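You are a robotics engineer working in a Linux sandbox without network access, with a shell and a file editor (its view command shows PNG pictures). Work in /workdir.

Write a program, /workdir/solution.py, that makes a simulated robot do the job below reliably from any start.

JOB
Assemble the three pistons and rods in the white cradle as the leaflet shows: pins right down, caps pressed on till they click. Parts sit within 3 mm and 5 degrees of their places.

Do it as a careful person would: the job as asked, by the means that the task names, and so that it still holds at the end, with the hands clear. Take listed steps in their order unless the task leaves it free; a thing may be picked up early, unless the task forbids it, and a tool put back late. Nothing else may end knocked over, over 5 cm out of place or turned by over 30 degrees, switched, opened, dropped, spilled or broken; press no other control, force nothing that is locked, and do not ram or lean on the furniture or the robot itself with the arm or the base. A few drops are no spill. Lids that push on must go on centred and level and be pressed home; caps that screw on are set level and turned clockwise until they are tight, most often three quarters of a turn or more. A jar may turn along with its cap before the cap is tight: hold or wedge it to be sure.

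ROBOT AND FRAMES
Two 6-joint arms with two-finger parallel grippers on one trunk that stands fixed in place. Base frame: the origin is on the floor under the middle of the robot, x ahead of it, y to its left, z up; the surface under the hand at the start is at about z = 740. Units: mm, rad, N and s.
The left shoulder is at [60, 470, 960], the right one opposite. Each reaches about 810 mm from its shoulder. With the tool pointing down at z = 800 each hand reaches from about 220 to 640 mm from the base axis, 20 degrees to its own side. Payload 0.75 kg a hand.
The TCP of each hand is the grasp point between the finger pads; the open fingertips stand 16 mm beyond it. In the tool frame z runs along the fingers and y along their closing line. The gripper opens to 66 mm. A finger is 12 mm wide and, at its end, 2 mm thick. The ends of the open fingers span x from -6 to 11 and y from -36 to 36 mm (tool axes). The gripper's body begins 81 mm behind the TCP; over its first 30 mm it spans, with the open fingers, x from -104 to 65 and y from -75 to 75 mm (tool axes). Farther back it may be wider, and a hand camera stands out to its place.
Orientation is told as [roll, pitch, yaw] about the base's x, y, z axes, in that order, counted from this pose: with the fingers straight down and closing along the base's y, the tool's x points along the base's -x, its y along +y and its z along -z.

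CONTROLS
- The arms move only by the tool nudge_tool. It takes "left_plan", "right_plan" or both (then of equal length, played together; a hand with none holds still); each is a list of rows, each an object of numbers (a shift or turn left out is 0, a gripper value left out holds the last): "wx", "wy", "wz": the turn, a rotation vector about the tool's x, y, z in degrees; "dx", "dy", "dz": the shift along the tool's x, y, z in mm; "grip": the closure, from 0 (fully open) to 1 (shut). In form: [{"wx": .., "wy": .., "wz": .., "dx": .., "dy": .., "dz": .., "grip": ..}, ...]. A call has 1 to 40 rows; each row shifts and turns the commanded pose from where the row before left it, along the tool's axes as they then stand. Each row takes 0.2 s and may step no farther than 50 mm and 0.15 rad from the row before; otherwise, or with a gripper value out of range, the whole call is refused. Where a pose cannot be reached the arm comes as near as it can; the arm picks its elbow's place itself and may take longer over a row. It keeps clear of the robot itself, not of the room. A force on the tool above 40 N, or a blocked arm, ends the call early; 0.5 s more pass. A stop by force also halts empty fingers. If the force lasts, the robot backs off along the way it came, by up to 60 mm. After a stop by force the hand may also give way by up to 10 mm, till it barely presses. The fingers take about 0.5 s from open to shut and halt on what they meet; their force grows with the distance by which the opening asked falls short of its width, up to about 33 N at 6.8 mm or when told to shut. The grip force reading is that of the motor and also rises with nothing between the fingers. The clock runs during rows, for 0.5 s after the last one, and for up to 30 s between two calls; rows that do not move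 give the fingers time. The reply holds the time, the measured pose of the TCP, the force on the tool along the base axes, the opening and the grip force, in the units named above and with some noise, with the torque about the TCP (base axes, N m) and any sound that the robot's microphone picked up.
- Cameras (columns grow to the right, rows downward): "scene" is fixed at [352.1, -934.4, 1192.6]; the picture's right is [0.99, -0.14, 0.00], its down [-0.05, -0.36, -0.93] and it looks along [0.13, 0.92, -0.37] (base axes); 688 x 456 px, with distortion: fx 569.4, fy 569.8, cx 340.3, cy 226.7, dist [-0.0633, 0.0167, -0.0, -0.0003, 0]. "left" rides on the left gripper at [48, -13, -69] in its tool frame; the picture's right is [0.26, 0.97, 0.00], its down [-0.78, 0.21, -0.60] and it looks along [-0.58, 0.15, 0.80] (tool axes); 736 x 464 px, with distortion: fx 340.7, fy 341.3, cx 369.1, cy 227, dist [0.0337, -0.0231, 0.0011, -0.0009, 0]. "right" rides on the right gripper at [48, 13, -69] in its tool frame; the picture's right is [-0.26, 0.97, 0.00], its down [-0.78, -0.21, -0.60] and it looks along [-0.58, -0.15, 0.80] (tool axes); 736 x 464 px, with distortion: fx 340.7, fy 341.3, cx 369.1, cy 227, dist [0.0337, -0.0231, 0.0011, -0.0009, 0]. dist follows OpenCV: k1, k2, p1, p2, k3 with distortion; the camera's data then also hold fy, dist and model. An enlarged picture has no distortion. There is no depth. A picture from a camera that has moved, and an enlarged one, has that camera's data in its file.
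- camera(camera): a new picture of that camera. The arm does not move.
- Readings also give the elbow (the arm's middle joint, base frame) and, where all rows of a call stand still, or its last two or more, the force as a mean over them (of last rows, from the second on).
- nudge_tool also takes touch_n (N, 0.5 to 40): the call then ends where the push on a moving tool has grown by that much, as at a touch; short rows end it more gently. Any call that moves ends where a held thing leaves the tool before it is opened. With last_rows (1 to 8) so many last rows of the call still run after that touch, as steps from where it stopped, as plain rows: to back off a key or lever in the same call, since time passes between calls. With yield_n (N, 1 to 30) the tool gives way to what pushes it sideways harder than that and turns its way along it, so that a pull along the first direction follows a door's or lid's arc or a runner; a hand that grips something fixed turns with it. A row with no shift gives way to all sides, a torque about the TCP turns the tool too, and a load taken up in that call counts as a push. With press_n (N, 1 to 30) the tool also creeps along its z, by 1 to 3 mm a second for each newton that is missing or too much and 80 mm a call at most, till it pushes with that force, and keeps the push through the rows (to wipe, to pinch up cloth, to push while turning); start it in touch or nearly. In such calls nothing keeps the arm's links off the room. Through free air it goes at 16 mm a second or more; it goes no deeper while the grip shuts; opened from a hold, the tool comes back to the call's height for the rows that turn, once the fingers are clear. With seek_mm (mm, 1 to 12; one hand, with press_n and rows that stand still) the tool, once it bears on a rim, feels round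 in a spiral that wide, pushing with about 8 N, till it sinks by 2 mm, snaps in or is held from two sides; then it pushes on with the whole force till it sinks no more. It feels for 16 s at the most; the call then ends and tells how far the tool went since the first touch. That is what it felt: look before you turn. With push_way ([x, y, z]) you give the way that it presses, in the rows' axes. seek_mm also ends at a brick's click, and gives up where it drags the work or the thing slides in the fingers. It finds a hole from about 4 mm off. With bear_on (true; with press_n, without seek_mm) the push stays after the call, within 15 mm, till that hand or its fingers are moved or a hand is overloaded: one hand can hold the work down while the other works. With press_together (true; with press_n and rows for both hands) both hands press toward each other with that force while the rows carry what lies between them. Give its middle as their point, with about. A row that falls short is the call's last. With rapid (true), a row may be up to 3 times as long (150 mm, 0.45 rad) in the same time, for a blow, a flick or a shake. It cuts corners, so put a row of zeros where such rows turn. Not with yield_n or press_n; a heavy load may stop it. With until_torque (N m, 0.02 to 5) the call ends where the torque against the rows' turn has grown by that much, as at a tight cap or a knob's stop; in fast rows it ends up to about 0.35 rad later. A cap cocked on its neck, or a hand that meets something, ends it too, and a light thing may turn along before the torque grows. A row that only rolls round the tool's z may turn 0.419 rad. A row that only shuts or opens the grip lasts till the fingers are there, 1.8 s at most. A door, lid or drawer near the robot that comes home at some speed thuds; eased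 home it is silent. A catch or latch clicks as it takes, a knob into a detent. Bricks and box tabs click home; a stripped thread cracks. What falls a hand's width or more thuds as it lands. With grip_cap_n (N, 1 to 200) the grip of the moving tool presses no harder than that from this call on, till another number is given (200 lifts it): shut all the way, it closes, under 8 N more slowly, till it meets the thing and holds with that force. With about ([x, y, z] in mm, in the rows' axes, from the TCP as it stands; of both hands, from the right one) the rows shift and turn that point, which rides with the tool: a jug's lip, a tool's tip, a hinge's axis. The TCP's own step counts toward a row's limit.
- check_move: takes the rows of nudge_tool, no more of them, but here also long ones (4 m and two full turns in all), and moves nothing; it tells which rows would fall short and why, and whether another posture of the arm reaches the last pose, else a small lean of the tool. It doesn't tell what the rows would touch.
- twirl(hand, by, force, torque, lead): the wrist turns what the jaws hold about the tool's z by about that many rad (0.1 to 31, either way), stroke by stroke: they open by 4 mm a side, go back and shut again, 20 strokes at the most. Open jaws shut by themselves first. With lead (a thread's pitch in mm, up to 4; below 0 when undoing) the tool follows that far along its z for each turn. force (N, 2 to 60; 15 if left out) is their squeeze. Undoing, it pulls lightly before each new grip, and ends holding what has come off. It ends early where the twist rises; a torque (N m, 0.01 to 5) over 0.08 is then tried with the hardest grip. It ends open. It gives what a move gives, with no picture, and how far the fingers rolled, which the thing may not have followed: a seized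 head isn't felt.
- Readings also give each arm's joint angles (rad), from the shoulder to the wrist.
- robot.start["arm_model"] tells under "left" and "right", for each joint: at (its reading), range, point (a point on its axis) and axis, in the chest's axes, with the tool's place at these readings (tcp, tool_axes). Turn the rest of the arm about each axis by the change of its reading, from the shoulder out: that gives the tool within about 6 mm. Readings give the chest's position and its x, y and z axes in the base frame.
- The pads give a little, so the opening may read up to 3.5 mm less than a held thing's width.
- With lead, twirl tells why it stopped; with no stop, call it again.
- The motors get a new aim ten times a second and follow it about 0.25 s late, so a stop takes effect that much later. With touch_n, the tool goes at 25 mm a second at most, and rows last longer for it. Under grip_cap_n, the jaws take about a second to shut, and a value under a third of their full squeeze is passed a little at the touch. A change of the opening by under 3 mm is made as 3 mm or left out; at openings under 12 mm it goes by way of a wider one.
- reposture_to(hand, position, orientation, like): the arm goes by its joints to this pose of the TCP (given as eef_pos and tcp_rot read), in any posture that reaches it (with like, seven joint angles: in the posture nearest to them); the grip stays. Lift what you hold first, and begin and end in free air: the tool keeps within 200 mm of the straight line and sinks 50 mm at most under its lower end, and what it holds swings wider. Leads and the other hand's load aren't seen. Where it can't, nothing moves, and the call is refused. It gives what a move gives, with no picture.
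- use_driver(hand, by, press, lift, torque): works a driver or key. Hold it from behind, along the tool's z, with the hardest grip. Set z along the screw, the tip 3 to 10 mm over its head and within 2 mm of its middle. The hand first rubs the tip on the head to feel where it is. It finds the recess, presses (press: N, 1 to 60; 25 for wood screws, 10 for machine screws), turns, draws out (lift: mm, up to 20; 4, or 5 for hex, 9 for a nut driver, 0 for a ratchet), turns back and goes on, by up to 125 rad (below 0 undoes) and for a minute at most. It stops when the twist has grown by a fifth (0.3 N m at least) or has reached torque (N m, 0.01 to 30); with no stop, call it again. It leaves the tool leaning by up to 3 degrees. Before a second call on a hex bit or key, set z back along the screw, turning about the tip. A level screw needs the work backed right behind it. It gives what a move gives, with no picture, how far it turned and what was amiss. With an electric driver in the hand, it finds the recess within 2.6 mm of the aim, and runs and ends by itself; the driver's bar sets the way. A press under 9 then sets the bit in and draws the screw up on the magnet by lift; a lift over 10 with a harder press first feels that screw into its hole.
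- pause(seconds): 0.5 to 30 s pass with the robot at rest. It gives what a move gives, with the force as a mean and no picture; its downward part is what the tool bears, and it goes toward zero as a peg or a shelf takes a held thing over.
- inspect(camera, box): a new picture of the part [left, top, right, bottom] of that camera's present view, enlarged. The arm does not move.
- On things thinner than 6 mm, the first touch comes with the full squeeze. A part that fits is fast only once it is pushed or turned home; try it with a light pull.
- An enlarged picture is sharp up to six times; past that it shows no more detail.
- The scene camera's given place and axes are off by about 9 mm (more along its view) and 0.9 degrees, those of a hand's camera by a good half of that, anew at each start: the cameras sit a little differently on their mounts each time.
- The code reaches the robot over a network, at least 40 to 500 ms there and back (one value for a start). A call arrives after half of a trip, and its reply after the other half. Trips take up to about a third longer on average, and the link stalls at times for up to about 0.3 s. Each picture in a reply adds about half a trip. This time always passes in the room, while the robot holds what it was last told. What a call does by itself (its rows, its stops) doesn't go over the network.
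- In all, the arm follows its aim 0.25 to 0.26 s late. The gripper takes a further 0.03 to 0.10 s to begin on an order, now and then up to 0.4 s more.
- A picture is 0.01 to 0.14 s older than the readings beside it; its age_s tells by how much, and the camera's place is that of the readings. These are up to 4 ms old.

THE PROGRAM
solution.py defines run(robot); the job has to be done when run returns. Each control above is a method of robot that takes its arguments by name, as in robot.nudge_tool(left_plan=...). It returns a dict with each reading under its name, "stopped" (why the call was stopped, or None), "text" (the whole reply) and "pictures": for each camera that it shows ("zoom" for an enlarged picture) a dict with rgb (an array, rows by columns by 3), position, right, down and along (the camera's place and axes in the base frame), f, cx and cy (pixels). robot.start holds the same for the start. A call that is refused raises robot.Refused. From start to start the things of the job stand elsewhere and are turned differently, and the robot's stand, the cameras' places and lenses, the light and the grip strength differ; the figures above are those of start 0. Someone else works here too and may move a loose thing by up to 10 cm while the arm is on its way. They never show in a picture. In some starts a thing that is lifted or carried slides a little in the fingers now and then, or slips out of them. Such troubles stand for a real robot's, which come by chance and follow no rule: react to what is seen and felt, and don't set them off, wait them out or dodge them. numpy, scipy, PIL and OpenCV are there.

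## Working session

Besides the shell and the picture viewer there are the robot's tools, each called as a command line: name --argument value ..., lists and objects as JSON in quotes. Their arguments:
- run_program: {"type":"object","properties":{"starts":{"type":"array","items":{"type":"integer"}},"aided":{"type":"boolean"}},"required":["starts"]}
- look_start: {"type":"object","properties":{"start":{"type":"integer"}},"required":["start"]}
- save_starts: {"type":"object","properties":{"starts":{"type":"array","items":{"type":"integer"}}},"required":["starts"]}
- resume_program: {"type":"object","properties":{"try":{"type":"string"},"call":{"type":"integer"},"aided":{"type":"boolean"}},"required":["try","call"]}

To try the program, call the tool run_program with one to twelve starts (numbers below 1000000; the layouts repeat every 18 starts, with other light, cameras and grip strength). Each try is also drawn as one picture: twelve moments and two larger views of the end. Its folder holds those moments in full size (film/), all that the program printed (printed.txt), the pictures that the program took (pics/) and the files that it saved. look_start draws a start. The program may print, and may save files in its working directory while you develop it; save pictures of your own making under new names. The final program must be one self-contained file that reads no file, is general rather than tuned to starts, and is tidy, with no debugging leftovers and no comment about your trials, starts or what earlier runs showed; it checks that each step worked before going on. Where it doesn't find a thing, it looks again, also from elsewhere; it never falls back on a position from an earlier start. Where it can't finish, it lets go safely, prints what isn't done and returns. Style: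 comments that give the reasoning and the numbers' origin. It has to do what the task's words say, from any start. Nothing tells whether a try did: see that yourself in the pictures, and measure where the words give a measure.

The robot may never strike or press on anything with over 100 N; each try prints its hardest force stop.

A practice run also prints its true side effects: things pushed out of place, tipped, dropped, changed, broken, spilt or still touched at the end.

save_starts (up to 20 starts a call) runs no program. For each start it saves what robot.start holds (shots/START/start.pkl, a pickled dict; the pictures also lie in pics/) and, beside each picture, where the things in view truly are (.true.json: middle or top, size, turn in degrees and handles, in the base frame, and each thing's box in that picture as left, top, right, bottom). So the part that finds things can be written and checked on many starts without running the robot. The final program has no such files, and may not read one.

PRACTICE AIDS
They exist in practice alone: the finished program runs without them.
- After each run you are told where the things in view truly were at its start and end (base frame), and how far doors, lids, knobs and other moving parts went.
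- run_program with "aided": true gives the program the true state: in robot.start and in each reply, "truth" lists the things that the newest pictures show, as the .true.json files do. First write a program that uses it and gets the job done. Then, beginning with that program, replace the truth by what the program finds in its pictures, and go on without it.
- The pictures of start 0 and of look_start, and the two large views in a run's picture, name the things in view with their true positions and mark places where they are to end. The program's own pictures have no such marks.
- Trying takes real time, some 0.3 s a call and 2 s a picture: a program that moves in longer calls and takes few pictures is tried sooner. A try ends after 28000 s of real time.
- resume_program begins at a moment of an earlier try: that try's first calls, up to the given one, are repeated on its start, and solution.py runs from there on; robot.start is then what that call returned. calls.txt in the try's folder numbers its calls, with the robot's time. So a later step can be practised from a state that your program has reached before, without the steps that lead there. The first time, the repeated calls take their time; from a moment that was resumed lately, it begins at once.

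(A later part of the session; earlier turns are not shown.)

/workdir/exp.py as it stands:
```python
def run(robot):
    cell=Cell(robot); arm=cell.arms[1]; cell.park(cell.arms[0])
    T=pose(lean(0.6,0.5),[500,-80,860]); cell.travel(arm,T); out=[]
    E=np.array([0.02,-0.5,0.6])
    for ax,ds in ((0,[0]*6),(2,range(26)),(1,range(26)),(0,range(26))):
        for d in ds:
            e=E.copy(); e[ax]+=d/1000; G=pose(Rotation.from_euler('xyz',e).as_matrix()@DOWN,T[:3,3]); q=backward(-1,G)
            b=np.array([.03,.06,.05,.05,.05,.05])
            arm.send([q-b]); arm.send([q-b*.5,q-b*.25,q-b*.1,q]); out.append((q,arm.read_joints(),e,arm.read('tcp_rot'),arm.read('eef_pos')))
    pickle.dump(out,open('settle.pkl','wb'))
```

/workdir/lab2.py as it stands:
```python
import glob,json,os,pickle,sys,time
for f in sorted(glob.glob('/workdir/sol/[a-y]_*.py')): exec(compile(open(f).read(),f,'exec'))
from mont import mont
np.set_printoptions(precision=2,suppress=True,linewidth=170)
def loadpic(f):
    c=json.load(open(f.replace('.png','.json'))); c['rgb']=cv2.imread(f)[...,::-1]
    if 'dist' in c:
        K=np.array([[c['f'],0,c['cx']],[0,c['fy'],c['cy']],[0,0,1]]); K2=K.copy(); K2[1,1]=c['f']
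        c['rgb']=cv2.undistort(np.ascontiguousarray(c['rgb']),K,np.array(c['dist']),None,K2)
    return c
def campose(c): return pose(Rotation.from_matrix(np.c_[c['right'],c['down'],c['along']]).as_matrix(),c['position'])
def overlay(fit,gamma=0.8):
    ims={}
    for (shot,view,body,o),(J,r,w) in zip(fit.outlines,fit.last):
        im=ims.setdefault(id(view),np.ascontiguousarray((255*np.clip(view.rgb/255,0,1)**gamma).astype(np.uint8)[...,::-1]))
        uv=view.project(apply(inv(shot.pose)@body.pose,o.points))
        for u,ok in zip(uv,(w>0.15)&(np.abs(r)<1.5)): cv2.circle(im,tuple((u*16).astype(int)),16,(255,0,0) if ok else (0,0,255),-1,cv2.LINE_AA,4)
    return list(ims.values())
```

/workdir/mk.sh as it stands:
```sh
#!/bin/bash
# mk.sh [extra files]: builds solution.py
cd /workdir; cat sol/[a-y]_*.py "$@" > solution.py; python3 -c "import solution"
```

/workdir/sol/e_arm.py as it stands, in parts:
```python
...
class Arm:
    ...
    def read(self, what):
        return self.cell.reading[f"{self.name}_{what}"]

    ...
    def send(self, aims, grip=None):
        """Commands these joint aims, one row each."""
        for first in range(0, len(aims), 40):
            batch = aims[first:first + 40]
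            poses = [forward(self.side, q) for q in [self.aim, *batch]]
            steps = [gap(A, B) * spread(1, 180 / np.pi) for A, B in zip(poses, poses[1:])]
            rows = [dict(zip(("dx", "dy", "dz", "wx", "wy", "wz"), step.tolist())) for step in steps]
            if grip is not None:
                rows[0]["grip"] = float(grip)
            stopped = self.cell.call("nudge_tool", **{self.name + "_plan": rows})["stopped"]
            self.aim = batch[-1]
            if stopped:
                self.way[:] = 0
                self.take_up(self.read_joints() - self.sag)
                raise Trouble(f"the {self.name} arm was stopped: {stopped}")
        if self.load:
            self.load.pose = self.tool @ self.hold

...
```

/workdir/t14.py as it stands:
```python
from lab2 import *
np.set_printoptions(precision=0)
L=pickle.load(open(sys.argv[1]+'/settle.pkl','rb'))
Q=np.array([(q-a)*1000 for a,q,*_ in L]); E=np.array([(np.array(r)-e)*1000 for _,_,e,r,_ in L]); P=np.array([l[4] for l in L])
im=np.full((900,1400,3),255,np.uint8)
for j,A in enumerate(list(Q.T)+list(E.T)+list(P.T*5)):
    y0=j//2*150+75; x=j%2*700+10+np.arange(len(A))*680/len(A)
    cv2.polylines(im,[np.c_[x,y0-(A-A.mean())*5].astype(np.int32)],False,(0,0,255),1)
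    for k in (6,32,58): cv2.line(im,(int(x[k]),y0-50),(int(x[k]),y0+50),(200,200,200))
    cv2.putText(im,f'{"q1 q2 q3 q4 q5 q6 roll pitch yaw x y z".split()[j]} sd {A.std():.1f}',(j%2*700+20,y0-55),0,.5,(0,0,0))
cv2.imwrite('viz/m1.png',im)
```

run_program --starts '[0]'

```text
start 0: the program crashed; ended at 7 s after 5 calls; force stops 0; side effects: none; picture: runs/014_start0/film.png
truly, at the start (base frame, mm): piston middle [571.0, 422.0, 779.0], turned -83.0 degrees; connecting rod middle [641.0, -169.0, 748.0], turned -83.0 degrees; gudgeon pin middle [445.0, 344.0, 763.0], turned -83.0 degrees; piston middle [582.0, 332.0, 779.0], turned -83.0 degrees; connecting rod middle [696.0, -252.0, 748.0], turned -97.0 degrees; gudgeon pin middle [451.0, 296.0, 763.0], turned -83.0 degrees; piston middle [593.0, 243.0, 779.0], turned -83.0 degrees; connecting rod middle [640.0, -374.0, 748.0], turned -62.0 degrees; gudgeon pin middle [457.0, 249.0, 763.0], turned -83.0 degrees; big-end cap middle [388.0, -166.0, 748.0], turned -94.0 degrees; big-end cap middle [579.0, -249.0, 748.0], turned -90.0 degrees; big-end cap middle [518.0, -374.0, 748.0], turned -107.0 degrees
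truly, at the end (base frame, mm): piston middle [571.0, 422.0, 779.0], turned -83.0 degrees; connecting rod middle [641.0, -169.0, 748.0], turned -83.0 degrees; gudgeon pin middle [445.0, 344.0, 763.0], turned -83.0 degrees; piston middle [582.0, 332.0, 779.0], turned -83.0 degrees; connecting rod middle [696.0, -252.0, 748.0], turned -97.0 degrees; gudgeon pin middle [451.0, 296.0, 763.0], turned -83.0 degrees; piston middle [593.0, 243.0, 779.0], turned -83.0 degrees; connecting rod middle [640.0, -374.0, 748.0], turned -62.0 degrees; gudgeon pin middle [457.0, 249.0, 763.0], turned -83.0 degrees; big-end cap middle [388.0, -166.0, 748.0], turned -94.0 degrees; big-end cap middle [579.0, -249.0, 748.0], turned -90.0 degrees; big-end cap middle [518.0, -374.0, 748.0], turned -107.0 degrees; leaflet middle [811.0, 43.0, 873.0], turned -81.0 degrees
Traceback (most recent call last):
  File "solution.py", line 995, in run
    arm.send([q-b]); arm.send([q-b*.5,q-b*.25,q-b*.1,q]); out.append((q,arm.read_joints(),e,arm.read('tcp_rot'),arm.read('eef_pos')))
    ~~~~~~~~^^^^^^^
  File "solution.py", line 666, in send
    stopped = self.cell.call("nudge_tool", **{self.name + "_plan": rows})["stopped"]
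              ~~~~~~~~~~~~~~^^^^^^^^^^^^^^^^^^^^^^^^^^^^^^^^^^^^^^^^^^^^^
  File "solution.py", line 965, in call
    r = _call(self, control, **a); NCALL[0] += 1
  File "solution.py", line 791, in call
    reply = getattr(self.robot, control)(**arguments)
Refused: row 1 steps farther than a row can; nothing moved
```

```bash
cd /workdir && python3 t14.py runs/014_start0
```

```text
Traceback (most recent call last):
  File "/workdir/t14.py", line 3, in <module>
    L=pickle.load(open(sys.argv[1]+'/settle.pkl','rb'))
                  ~~~~^^^^^^^^^^^^^^^^^^^^^^^^^^^^^^^^
FileNotFoundError: [Errno 2] No such file or directory: 'runs/014_start0/settle.pkl'
```

View /workdir/viz/m1.png

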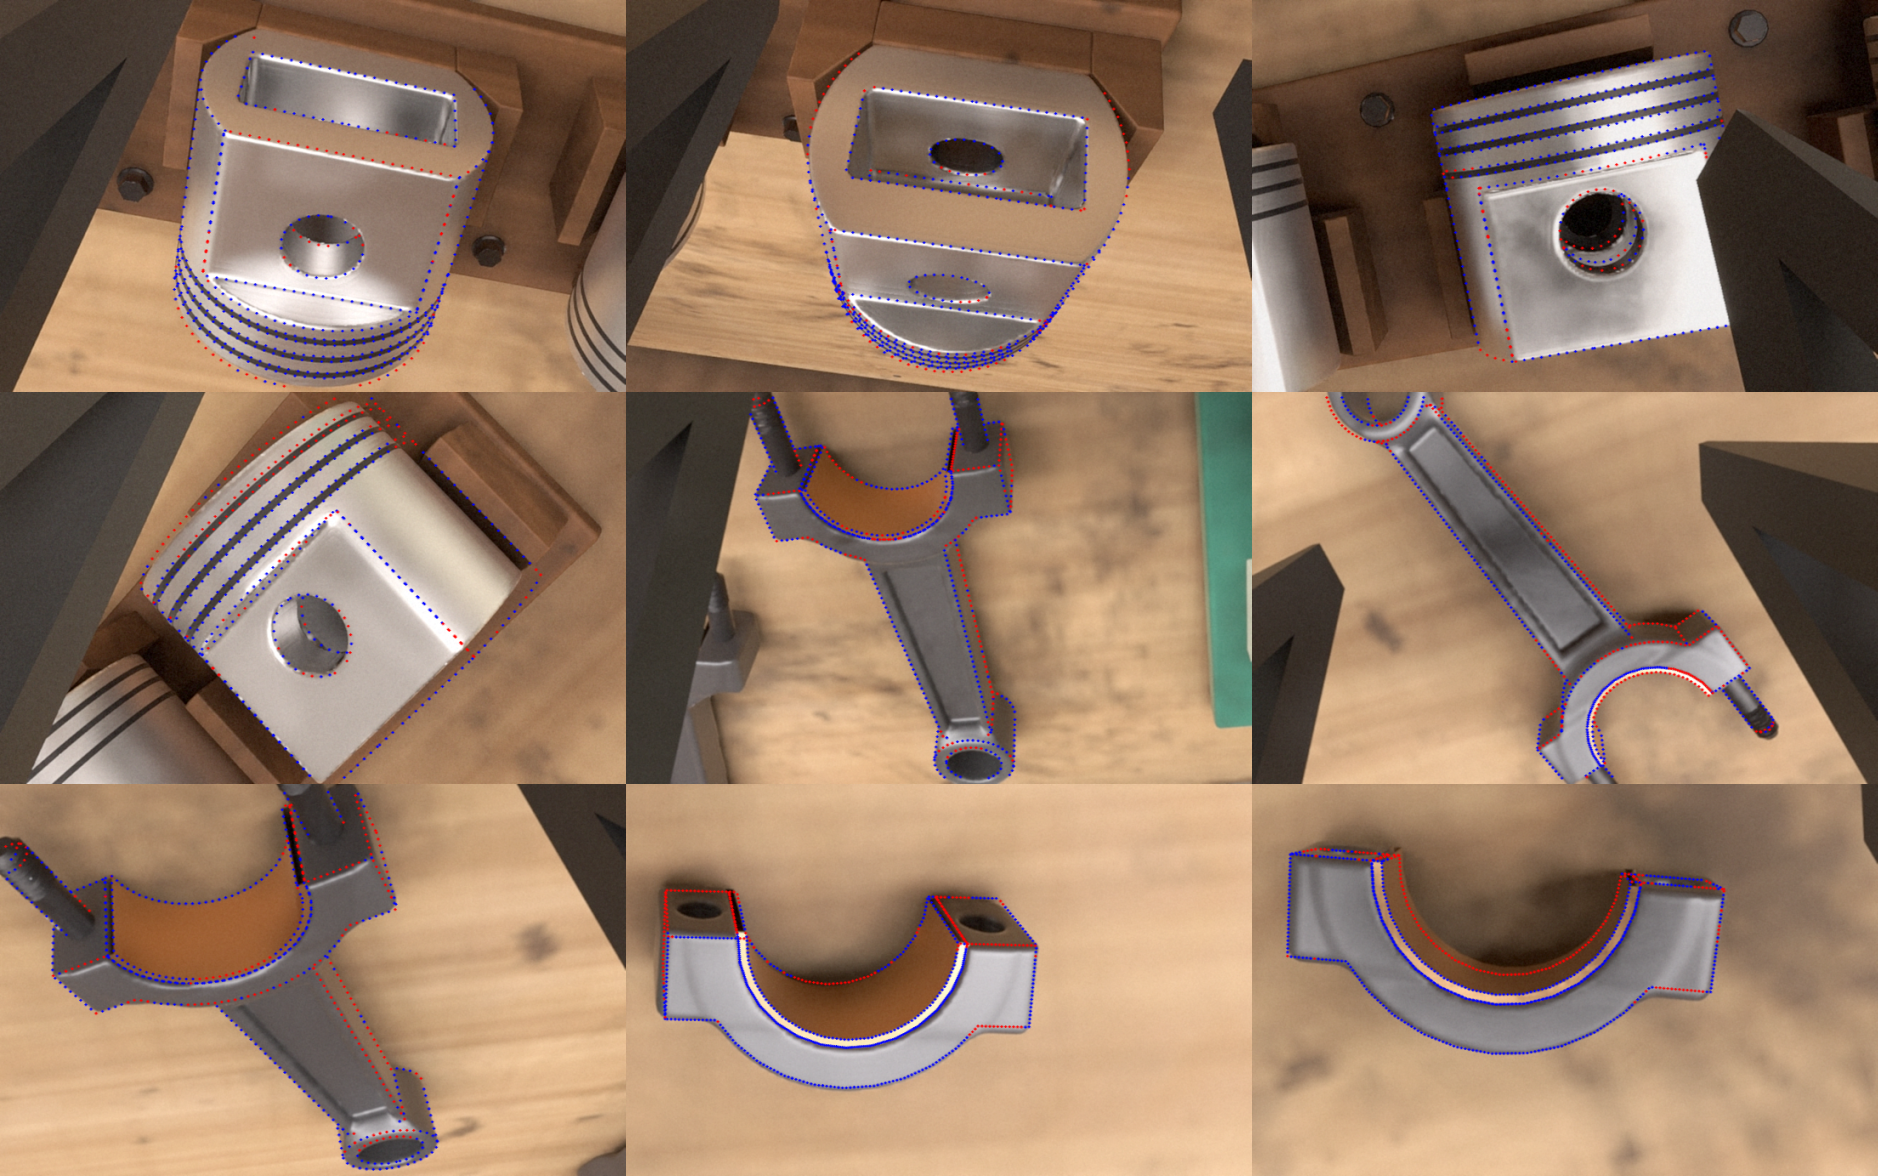

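```bash
cd /workdir && python3 - <<'EOF'
s=open('sol/e_arm.py').read()
s=s.replace('''        """Commands these joint aims, one row each."""
        for first''','''        """Commands these joint aims, one row each; steps that might be too long for a row are split."""
        aims = [q for a, b in zip([self.aim, *aims], aims)
                for q in np.linspace(a, b, int(np.abs(b - a) @ (800, 800, 500, 300, 300, 300) / 45) + 2)[1:]]
        for first''')
open('sol/e_arm.py','w').write(s)
EOF
./mk.sh dev.py exp.py
```

```text
(no output)
```

run_program --starts '[0]'

```text
start 0: the program ran to its end; ended at 272 s after 172 calls; force stops 0; side effects: none; picture: runs/015_start0/film.png
truly, at the start (base frame, mm): piston middle [571.0, 422.0, 779.0], turned -83.0 degrees; connecting rod middle [641.0, -169.0, 748.0], turned -83.0 degrees; gudgeon pin middle [445.0, 344.0, 763.0], turned -83.0 degrees; piston middle [582.0, 332.0, 779.0], turned -83.0 degrees; connecting rod middle [696.0, -252.0, 748.0], turned -97.0 degrees; gudgeon pin middle [451.0, 296.0, 763.0], turned -83.0 degrees; piston middle [593.0, 243.0, 779.0], turned -83.0 degrees; connecting rod middle [640.0, -374.0, 748.0], turned -62.0 degrees; gudgeon pin middle [457.0, 249.0, 763.0], turned -83.0 degrees; big-end cap middle [388.0, -166.0, 748.0], turned -94.0 degrees; big-end cap middle [579.0, -249.0, 748.0], turned -90.0 degrees; big-end cap middle [518.0, -374.0, 748.0], turned -107.0 degrees
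truly, at the end (base frame, mm): piston middle [571.0, 422.0, 779.0], turned -83.0 degrees; connecting rod middle [641.0, -169.0, 748.0], turned -83.0 degrees; gudgeon pin middle [445.0, 344.0, 763.0], turned -83.0 degrees; piston middle [582.0, 332.0, 779.0], turned -83.0 degrees; connecting rod middle [696.0, -252.0, 748.0], turned -97.0 degrees; gudgeon pin middle [451.0, 296.0, 763.0], turned -83.0 degrees; piston middle [593.0, 243.0, 779.0], turned -83.0 degrees; connecting rod middle [640.0, -374.0, 748.0], turned -62.0 degrees; gudgeon pin middle [457.0, 249.0, 763.0], turned -83.0 degrees; big-end cap middle [388.0, -166.0, 748.0], turned -94.0 degrees; big-end cap middle [579.0, -249.0, 748.0], turned -90.0 degrees; big-end cap middle [518.0, -374.0, 748.0], turned -107.0 degrees; leaflet middle [811.0, 43.0, 873.0], turned -81.0 degrees
```

```bash
cd /workdir && python3 t14.py runs/015_start0
```

```text
(no output)
```

View /workdir/viz/m1.png

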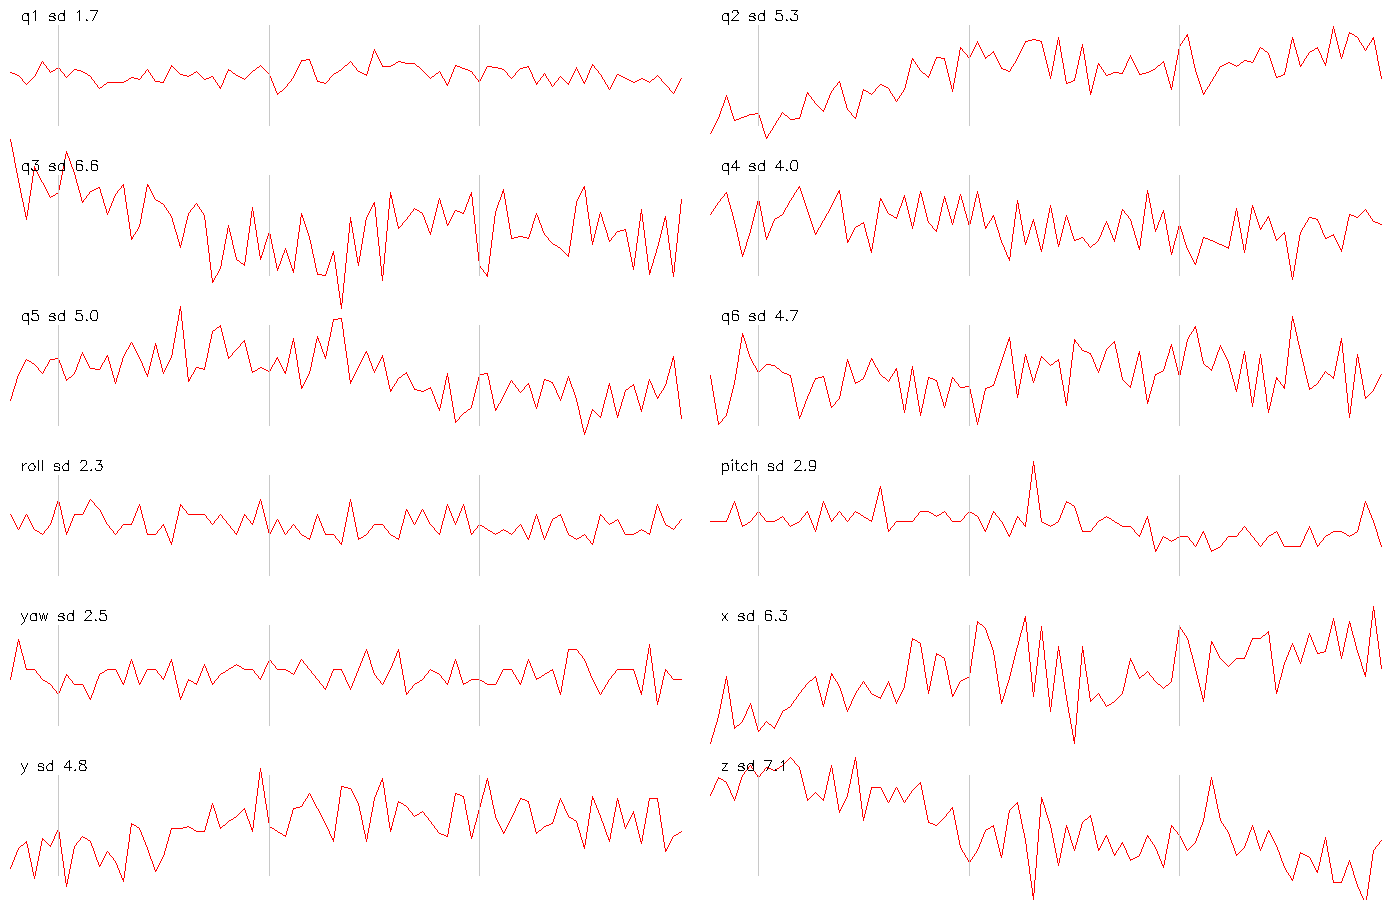

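```bash
cd /workdir && wc -l sol/*.py dev.py exp.py && cat sol/a_geometry.py sol/b_shapes.py
```

```text
  129 sol/a_geometry.py
  122 sol/b_shapes.py
   91 sol/c_models.py
  236 sol/d_vision.py
  179 sol/e_arm.py
  200 sol/f_cell.py
   31 dev.py
   10 exp.py
  998 total
import itertools

import cv2
import numpy as np
from scipy.spatial.transform import Rotation

# ------------------------------------------------------------------------------------------------ poses
# A pose is a 4 x 4 matrix; a twist is a shift (mm) and a rotation vector (rad) in a pose's own axes.

DOWN = np.diag([-1.0, 1.0, -1.0])       # the tool's axes at roll = pitch = yaw = 0
TABLE = 740.0


def rotv(v):
    return cv2.Rodrigues(np.array(v, float))[0]


def logr(R):
    return Rotation.from_matrix(R).as_rotvec()


def rx(a):
    return rotv([a, 0, 0])


def ry(a):
    return rotv([0, a, 0])


def rz(a):
    return rotv([0, 0, a])


def pose(R=None, p=(0, 0, 0)):
    T = np.eye(4)
    if R is not None:
        T[:3, :3] = R
    T[:3, 3] = p
    return T


def shift(x=0.0, y=0.0, z=0.0):
    return pose(None, (x, y, z))


def inv(T):
    return pose(T[:3, :3].T, -T[:3, :3].T @ T[:3, 3])


def apply(T, P):
    return np.asarray(P, float) @ T[:3, :3].T + T[:3, 3]


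def twist(x):
    return pose(rotv(x[3:]), x[:3])


def gap(A, B):
    """The twist that takes pose A to pose B."""
    D = inv(A) @ B
    return np.r_[D[:3, 3], logr(D[:3, :3])]


def adjoint(T):
    """Turns a twist in the axes of T into the same motion in the axes that T is given in."""
    R = T[:3, :3]
    return np.block([[R, np.cross(T[:3, 3], R.T).T], [np.zeros((3, 3)), R]])


def heading(T):
    return np.arctan2(T[1, 0], T[0, 0])


def lean(azimuth, tilt):
    """Tool axes with the fingers tilted from straight down towards an azimuth, the camera on the low side."""
    return rz(azimuth) @ ry(-tilt) @ DOWN


def spread(mm, rad):
    """Standard deviations of a twist; each of the two may be one number or three."""
    return np.r_[np.broadcast_to(mm, 3), np.broadcast_to(rad, 3)].astype(float)


# ------------------------------------------------------------------------------------------------ kinematics
# Lengths and the bend of the upper arm follow from the joints' points in robot.start["arm_model"].
# Joint vectors leave out the third reading, which belongs to no joint.

UPPER, BEND, FORE, HAND = 305.85, 0.19595, 300.0, 199.7
SIDE = {"left": 1, "right": -1}
FLANGE = np.array([[0.0, 0, 1], [0, 1, 0], [-1, 0, 0]])


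def shoulder(side):
    return np.array([60.0, 470.0 * side, 960.0])


def chain(side, q):
    """The tool's pose, and each joint's axis and a point on it."""
    waist = rz(-side * q[0])
    elbow = shoulder(side) + waist @ ry(q[1] + BEND)[:, 2] * UPPER
    fore = waist @ ry(q[1] + q[2] - np.pi / 2)
    wrist = elbow + fore[:, 0] * FORE
    hand = fore @ rx(-side * q[3]) @ ry(q[4])
    axes = np.array([-side * waist[:, 2], waist[:, 1], waist[:, 1], -side * fore[:, 0], hand[:, 1], -side * hand[:, 0]])
    points = np.array([shoulder(side), shoulder(side), elbow, wrist, wrist, wrist])
    return pose(hand @ rx(-side * q[5]) @ FLANGE, wrist + hand[:, 0] * HAND), axes, points


def forward(side, q):
    return chain(side, q)[0]


def jacobian(side, q, point):
    """Shift of a point on the tool and turn of the tool (base axes) for each joint's radian."""
    _, axes, points = chain(side, q)
    return np.c_[np.cross(axes, point - points), axes].T


def backward(side, T):
    """Joint angles for a tool pose, elbow up; out of reach, the elbow comes out straight (at BEND)."""
    w = T[:3, 3] - T[:3, 2] * HAND - shoulder(side)
    azimuth = np.arctan2(w[1], w[0])
    elbow = np.arccos(np.clip((w @ w - UPPER ** 2 - FORE ** 2) / (2 * UPPER * FORE), -1, 1))
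    upper = np.arctan2(np.hypot(w[0], w[1]), w[2]) - np.arctan2(FORE * np.sin(elbow), UPPER + FORE * np.cos(elbow))
    M = (rz(azimuth) @ ry(upper + elbow - np.pi / 2)).T @ T[:3, :3] @ FLANGE.T
    return np.array([-side * azimuth, upper - BEND, elbow + BEND, -side * np.arctan2(M[1, 0], -M[2, 0]),
                     np.arccos(np.clip(M[0, 0], -1, 1)), -side * np.arctan2(M[0, 1], M[0, 2])])


# ------------------------------------------------------------------------------------------------ shapes
# A solid is (corners, outward triangles, material of each triangle).

WOOD, WHITE, GREEN, IRON, COPPER, SHINY, BLACK, BROWN, FINGER = range(9)


def fan(P):
    """Triangles that fill a plane polygon, found by cutting off its ears."""
    P = P - P.mean(0)
    normal = np.cross(P, np.roll(P, -1, 0)).sum(0)

    def turn(a, b, c):
        return np.cross(b - a, c - a) @ normal

    left, done = list(range(len(P))), []
    while len(left) > 3:
        for k in range(len(left)):
            ear = [left[k - 1], left[k], left[(k + 1) % len(left)]]
            a, b, c = P[ear]
            Q = P[[i for i in left if i not in ear]]
            if turn(a, b, c) > 1e-9 and not ((turn(a, b, Q) > 0) & (turn(b, c, Q) > 0) & (turn(c, a, Q) > 0)).any():
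                break
        done.append(ear)
        del left[k]
    return done + [left]


def loft(rings, stuff, hollow=False):
    """The skin through rings of points: with two lids or, if hollow, closing on itself. stuff may go by band."""
    rings = np.array(rings, float)
    m, n = rings.shape[:2]
    bands = np.broadcast_to(stuff, m if hollow else m - 1)
    F = []
    for j, i in itertools.product(range(len(bands)), range(n)):
        a, b, c, d = j * n + i, j * n + (i + 1) % n, (j + 1) % m * n + (i + 1) % n, (j + 1) % m * n + i
        F += [[a, b, c], [a, c, d]]
    if not hollow:
        F += [t[::-1] for t in fan(rings[0])] + [[i + (m - 1) * n for i in t] for t in fan(rings[-1])]
    V, F = rings.reshape(-1, 3), np.array(F)
    skin = np.repeat(bands, 2 * n)
    return V, (F if np.linalg.det(V[F]).sum() > 0 else F[:, ::-1]), np.r_[skin, [bands[0]] * (len(F) - len(skin))]


def laid(outline, axis, value):
    return np.insert(np.array(outline, float), axis, value, axis=1)


def prism(outline, axis, lo, hi, stuff):
    return loft([laid(outline, axis, lo), laid(outline, axis, hi)], stuff)


def box(x0, x1, y0, y1, z0, z1, stuff):
    return prism([(x0, y0), (x1, y0), (x1, y1), (x0, y1)], 2, z0, z1, stuff)


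def arc(radius, first=0.0, last=360.0, n=32, centre=(0, 0)):
    a = np.radians(np.linspace(first, last, n, endpoint=abs(last - first) < 360))
    return radius * np.c_[np.cos(a), np.sin(a)] + centre


def lathe(profile, axis, stuff, centre=(0, 0), n=32, hollow=False):
    return loft([laid(arc(r, n=n, centre=centre), axis, h) for r, h in profile], stuff, hollow)


def moved(solids, by=(0, 0, 0), flip=(1, 1, 1)):
    return [(V * flip + by, F if np.prod(flip) > 0 else F[:, ::-1], stuff) for V, F, stuff in solids]


def paired(solids, axis=1):
    """The solids and their mirror images."""
    return solids + moved(solids, flip=1 - 2 * np.eye(3)[axis])


class Model:
    """A shape with what the pictures and the clearance checks need: triangles, edges, boxes and skin points."""

    def __init__(self, solids):
        self.tris = np.concatenate([V[F] for V, F, _ in solids])
        self.stuff = np.concatenate([stuff for _, _, stuff in solids]).astype(int)
        self.boxes = np.array([(V.min(0), V.max(0)) for V, _, _ in solids])
        normal = np.cross(self.tris[:, 1] - self.tris[:, 0], self.tris[:, 2] - self.tris[:, 0])
        self.normal = normal / (np.linalg.norm(normal, axis=1, keepdims=True) + 1e-12)
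        ends, faces, first = [], [], 0
        for V, F, _ in solids:
            owner = {(f[k - 1], f[k]): first + i for i, f in enumerate(F) for k in range(3)}
            ends += [V[[a, b]] for a, b in owner if a < b]
            faces += [(i, owner[b, a]) for (a, b), i in owner.items() if a < b]
            first += len(F)
        ends, faces = np.array(ends), np.array(faces)
        bend = (self.normal[faces[:, 0]] * self.normal[faces[:, 1]]).sum(1)
        painted = self.stuff[faces[:, 0]] != self.stuff[faces[:, 1]]
        # Edges are cut into pieces of at most 5 mm, so that a piece is either seen or not.
        kept = np.flatnonzero((bend < 0.9995) | painted)
        count = np.ceil(np.linalg.norm(ends[kept, 1] - ends[kept, 0], axis=1) / 5 + 1e-9).astype(int)
        edge = np.repeat(kept, count)
        self.piece = (ends[edge, 1] - ends[edge, 0]) / np.repeat(count, count)[:, None]
        self.start = ends[edge, 0] + self.piece * np.concatenate([np.arange(c) for c in count])[:, None]
        self.flanks = self.normal[faces[edge]]
        self.sharp = ((bend < 0.85) | painted)[edge]
        skin = np.r_[self.tris.reshape(-1, 3), self.start, self.tris.mean(1)]
        self.skin = skin[np.unique(np.round(skin / 3), axis=0, return_index=True)[1]]
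        self.middle = (self.boxes[:, 0].min(0) + self.boxes[:, 1].max(0)) / 2
        self.radius = np.linalg.norm(self.skin - self.middle, axis=1).max()


class Body:
    """A model at a pose in the base frame."""

    def __init__(self, model, at):
        self.model, self.pose = model, at

    @property
    def middle(self):
        return apply(self.pose, self.model.middle)

    def distance(self, points):
        """From each point to the nearest of the model's boxes; below zero inside one."""
        P = apply(inv(self.pose), points)[:, None]
        out = np.maximum(self.model.boxes[:, 0] - P, P - self.model.boxes[:, 1])
        return (np.linalg.norm(np.maximum(out, 0), axis=2) + np.minimum(out.max(2), 0)).min(1)
```

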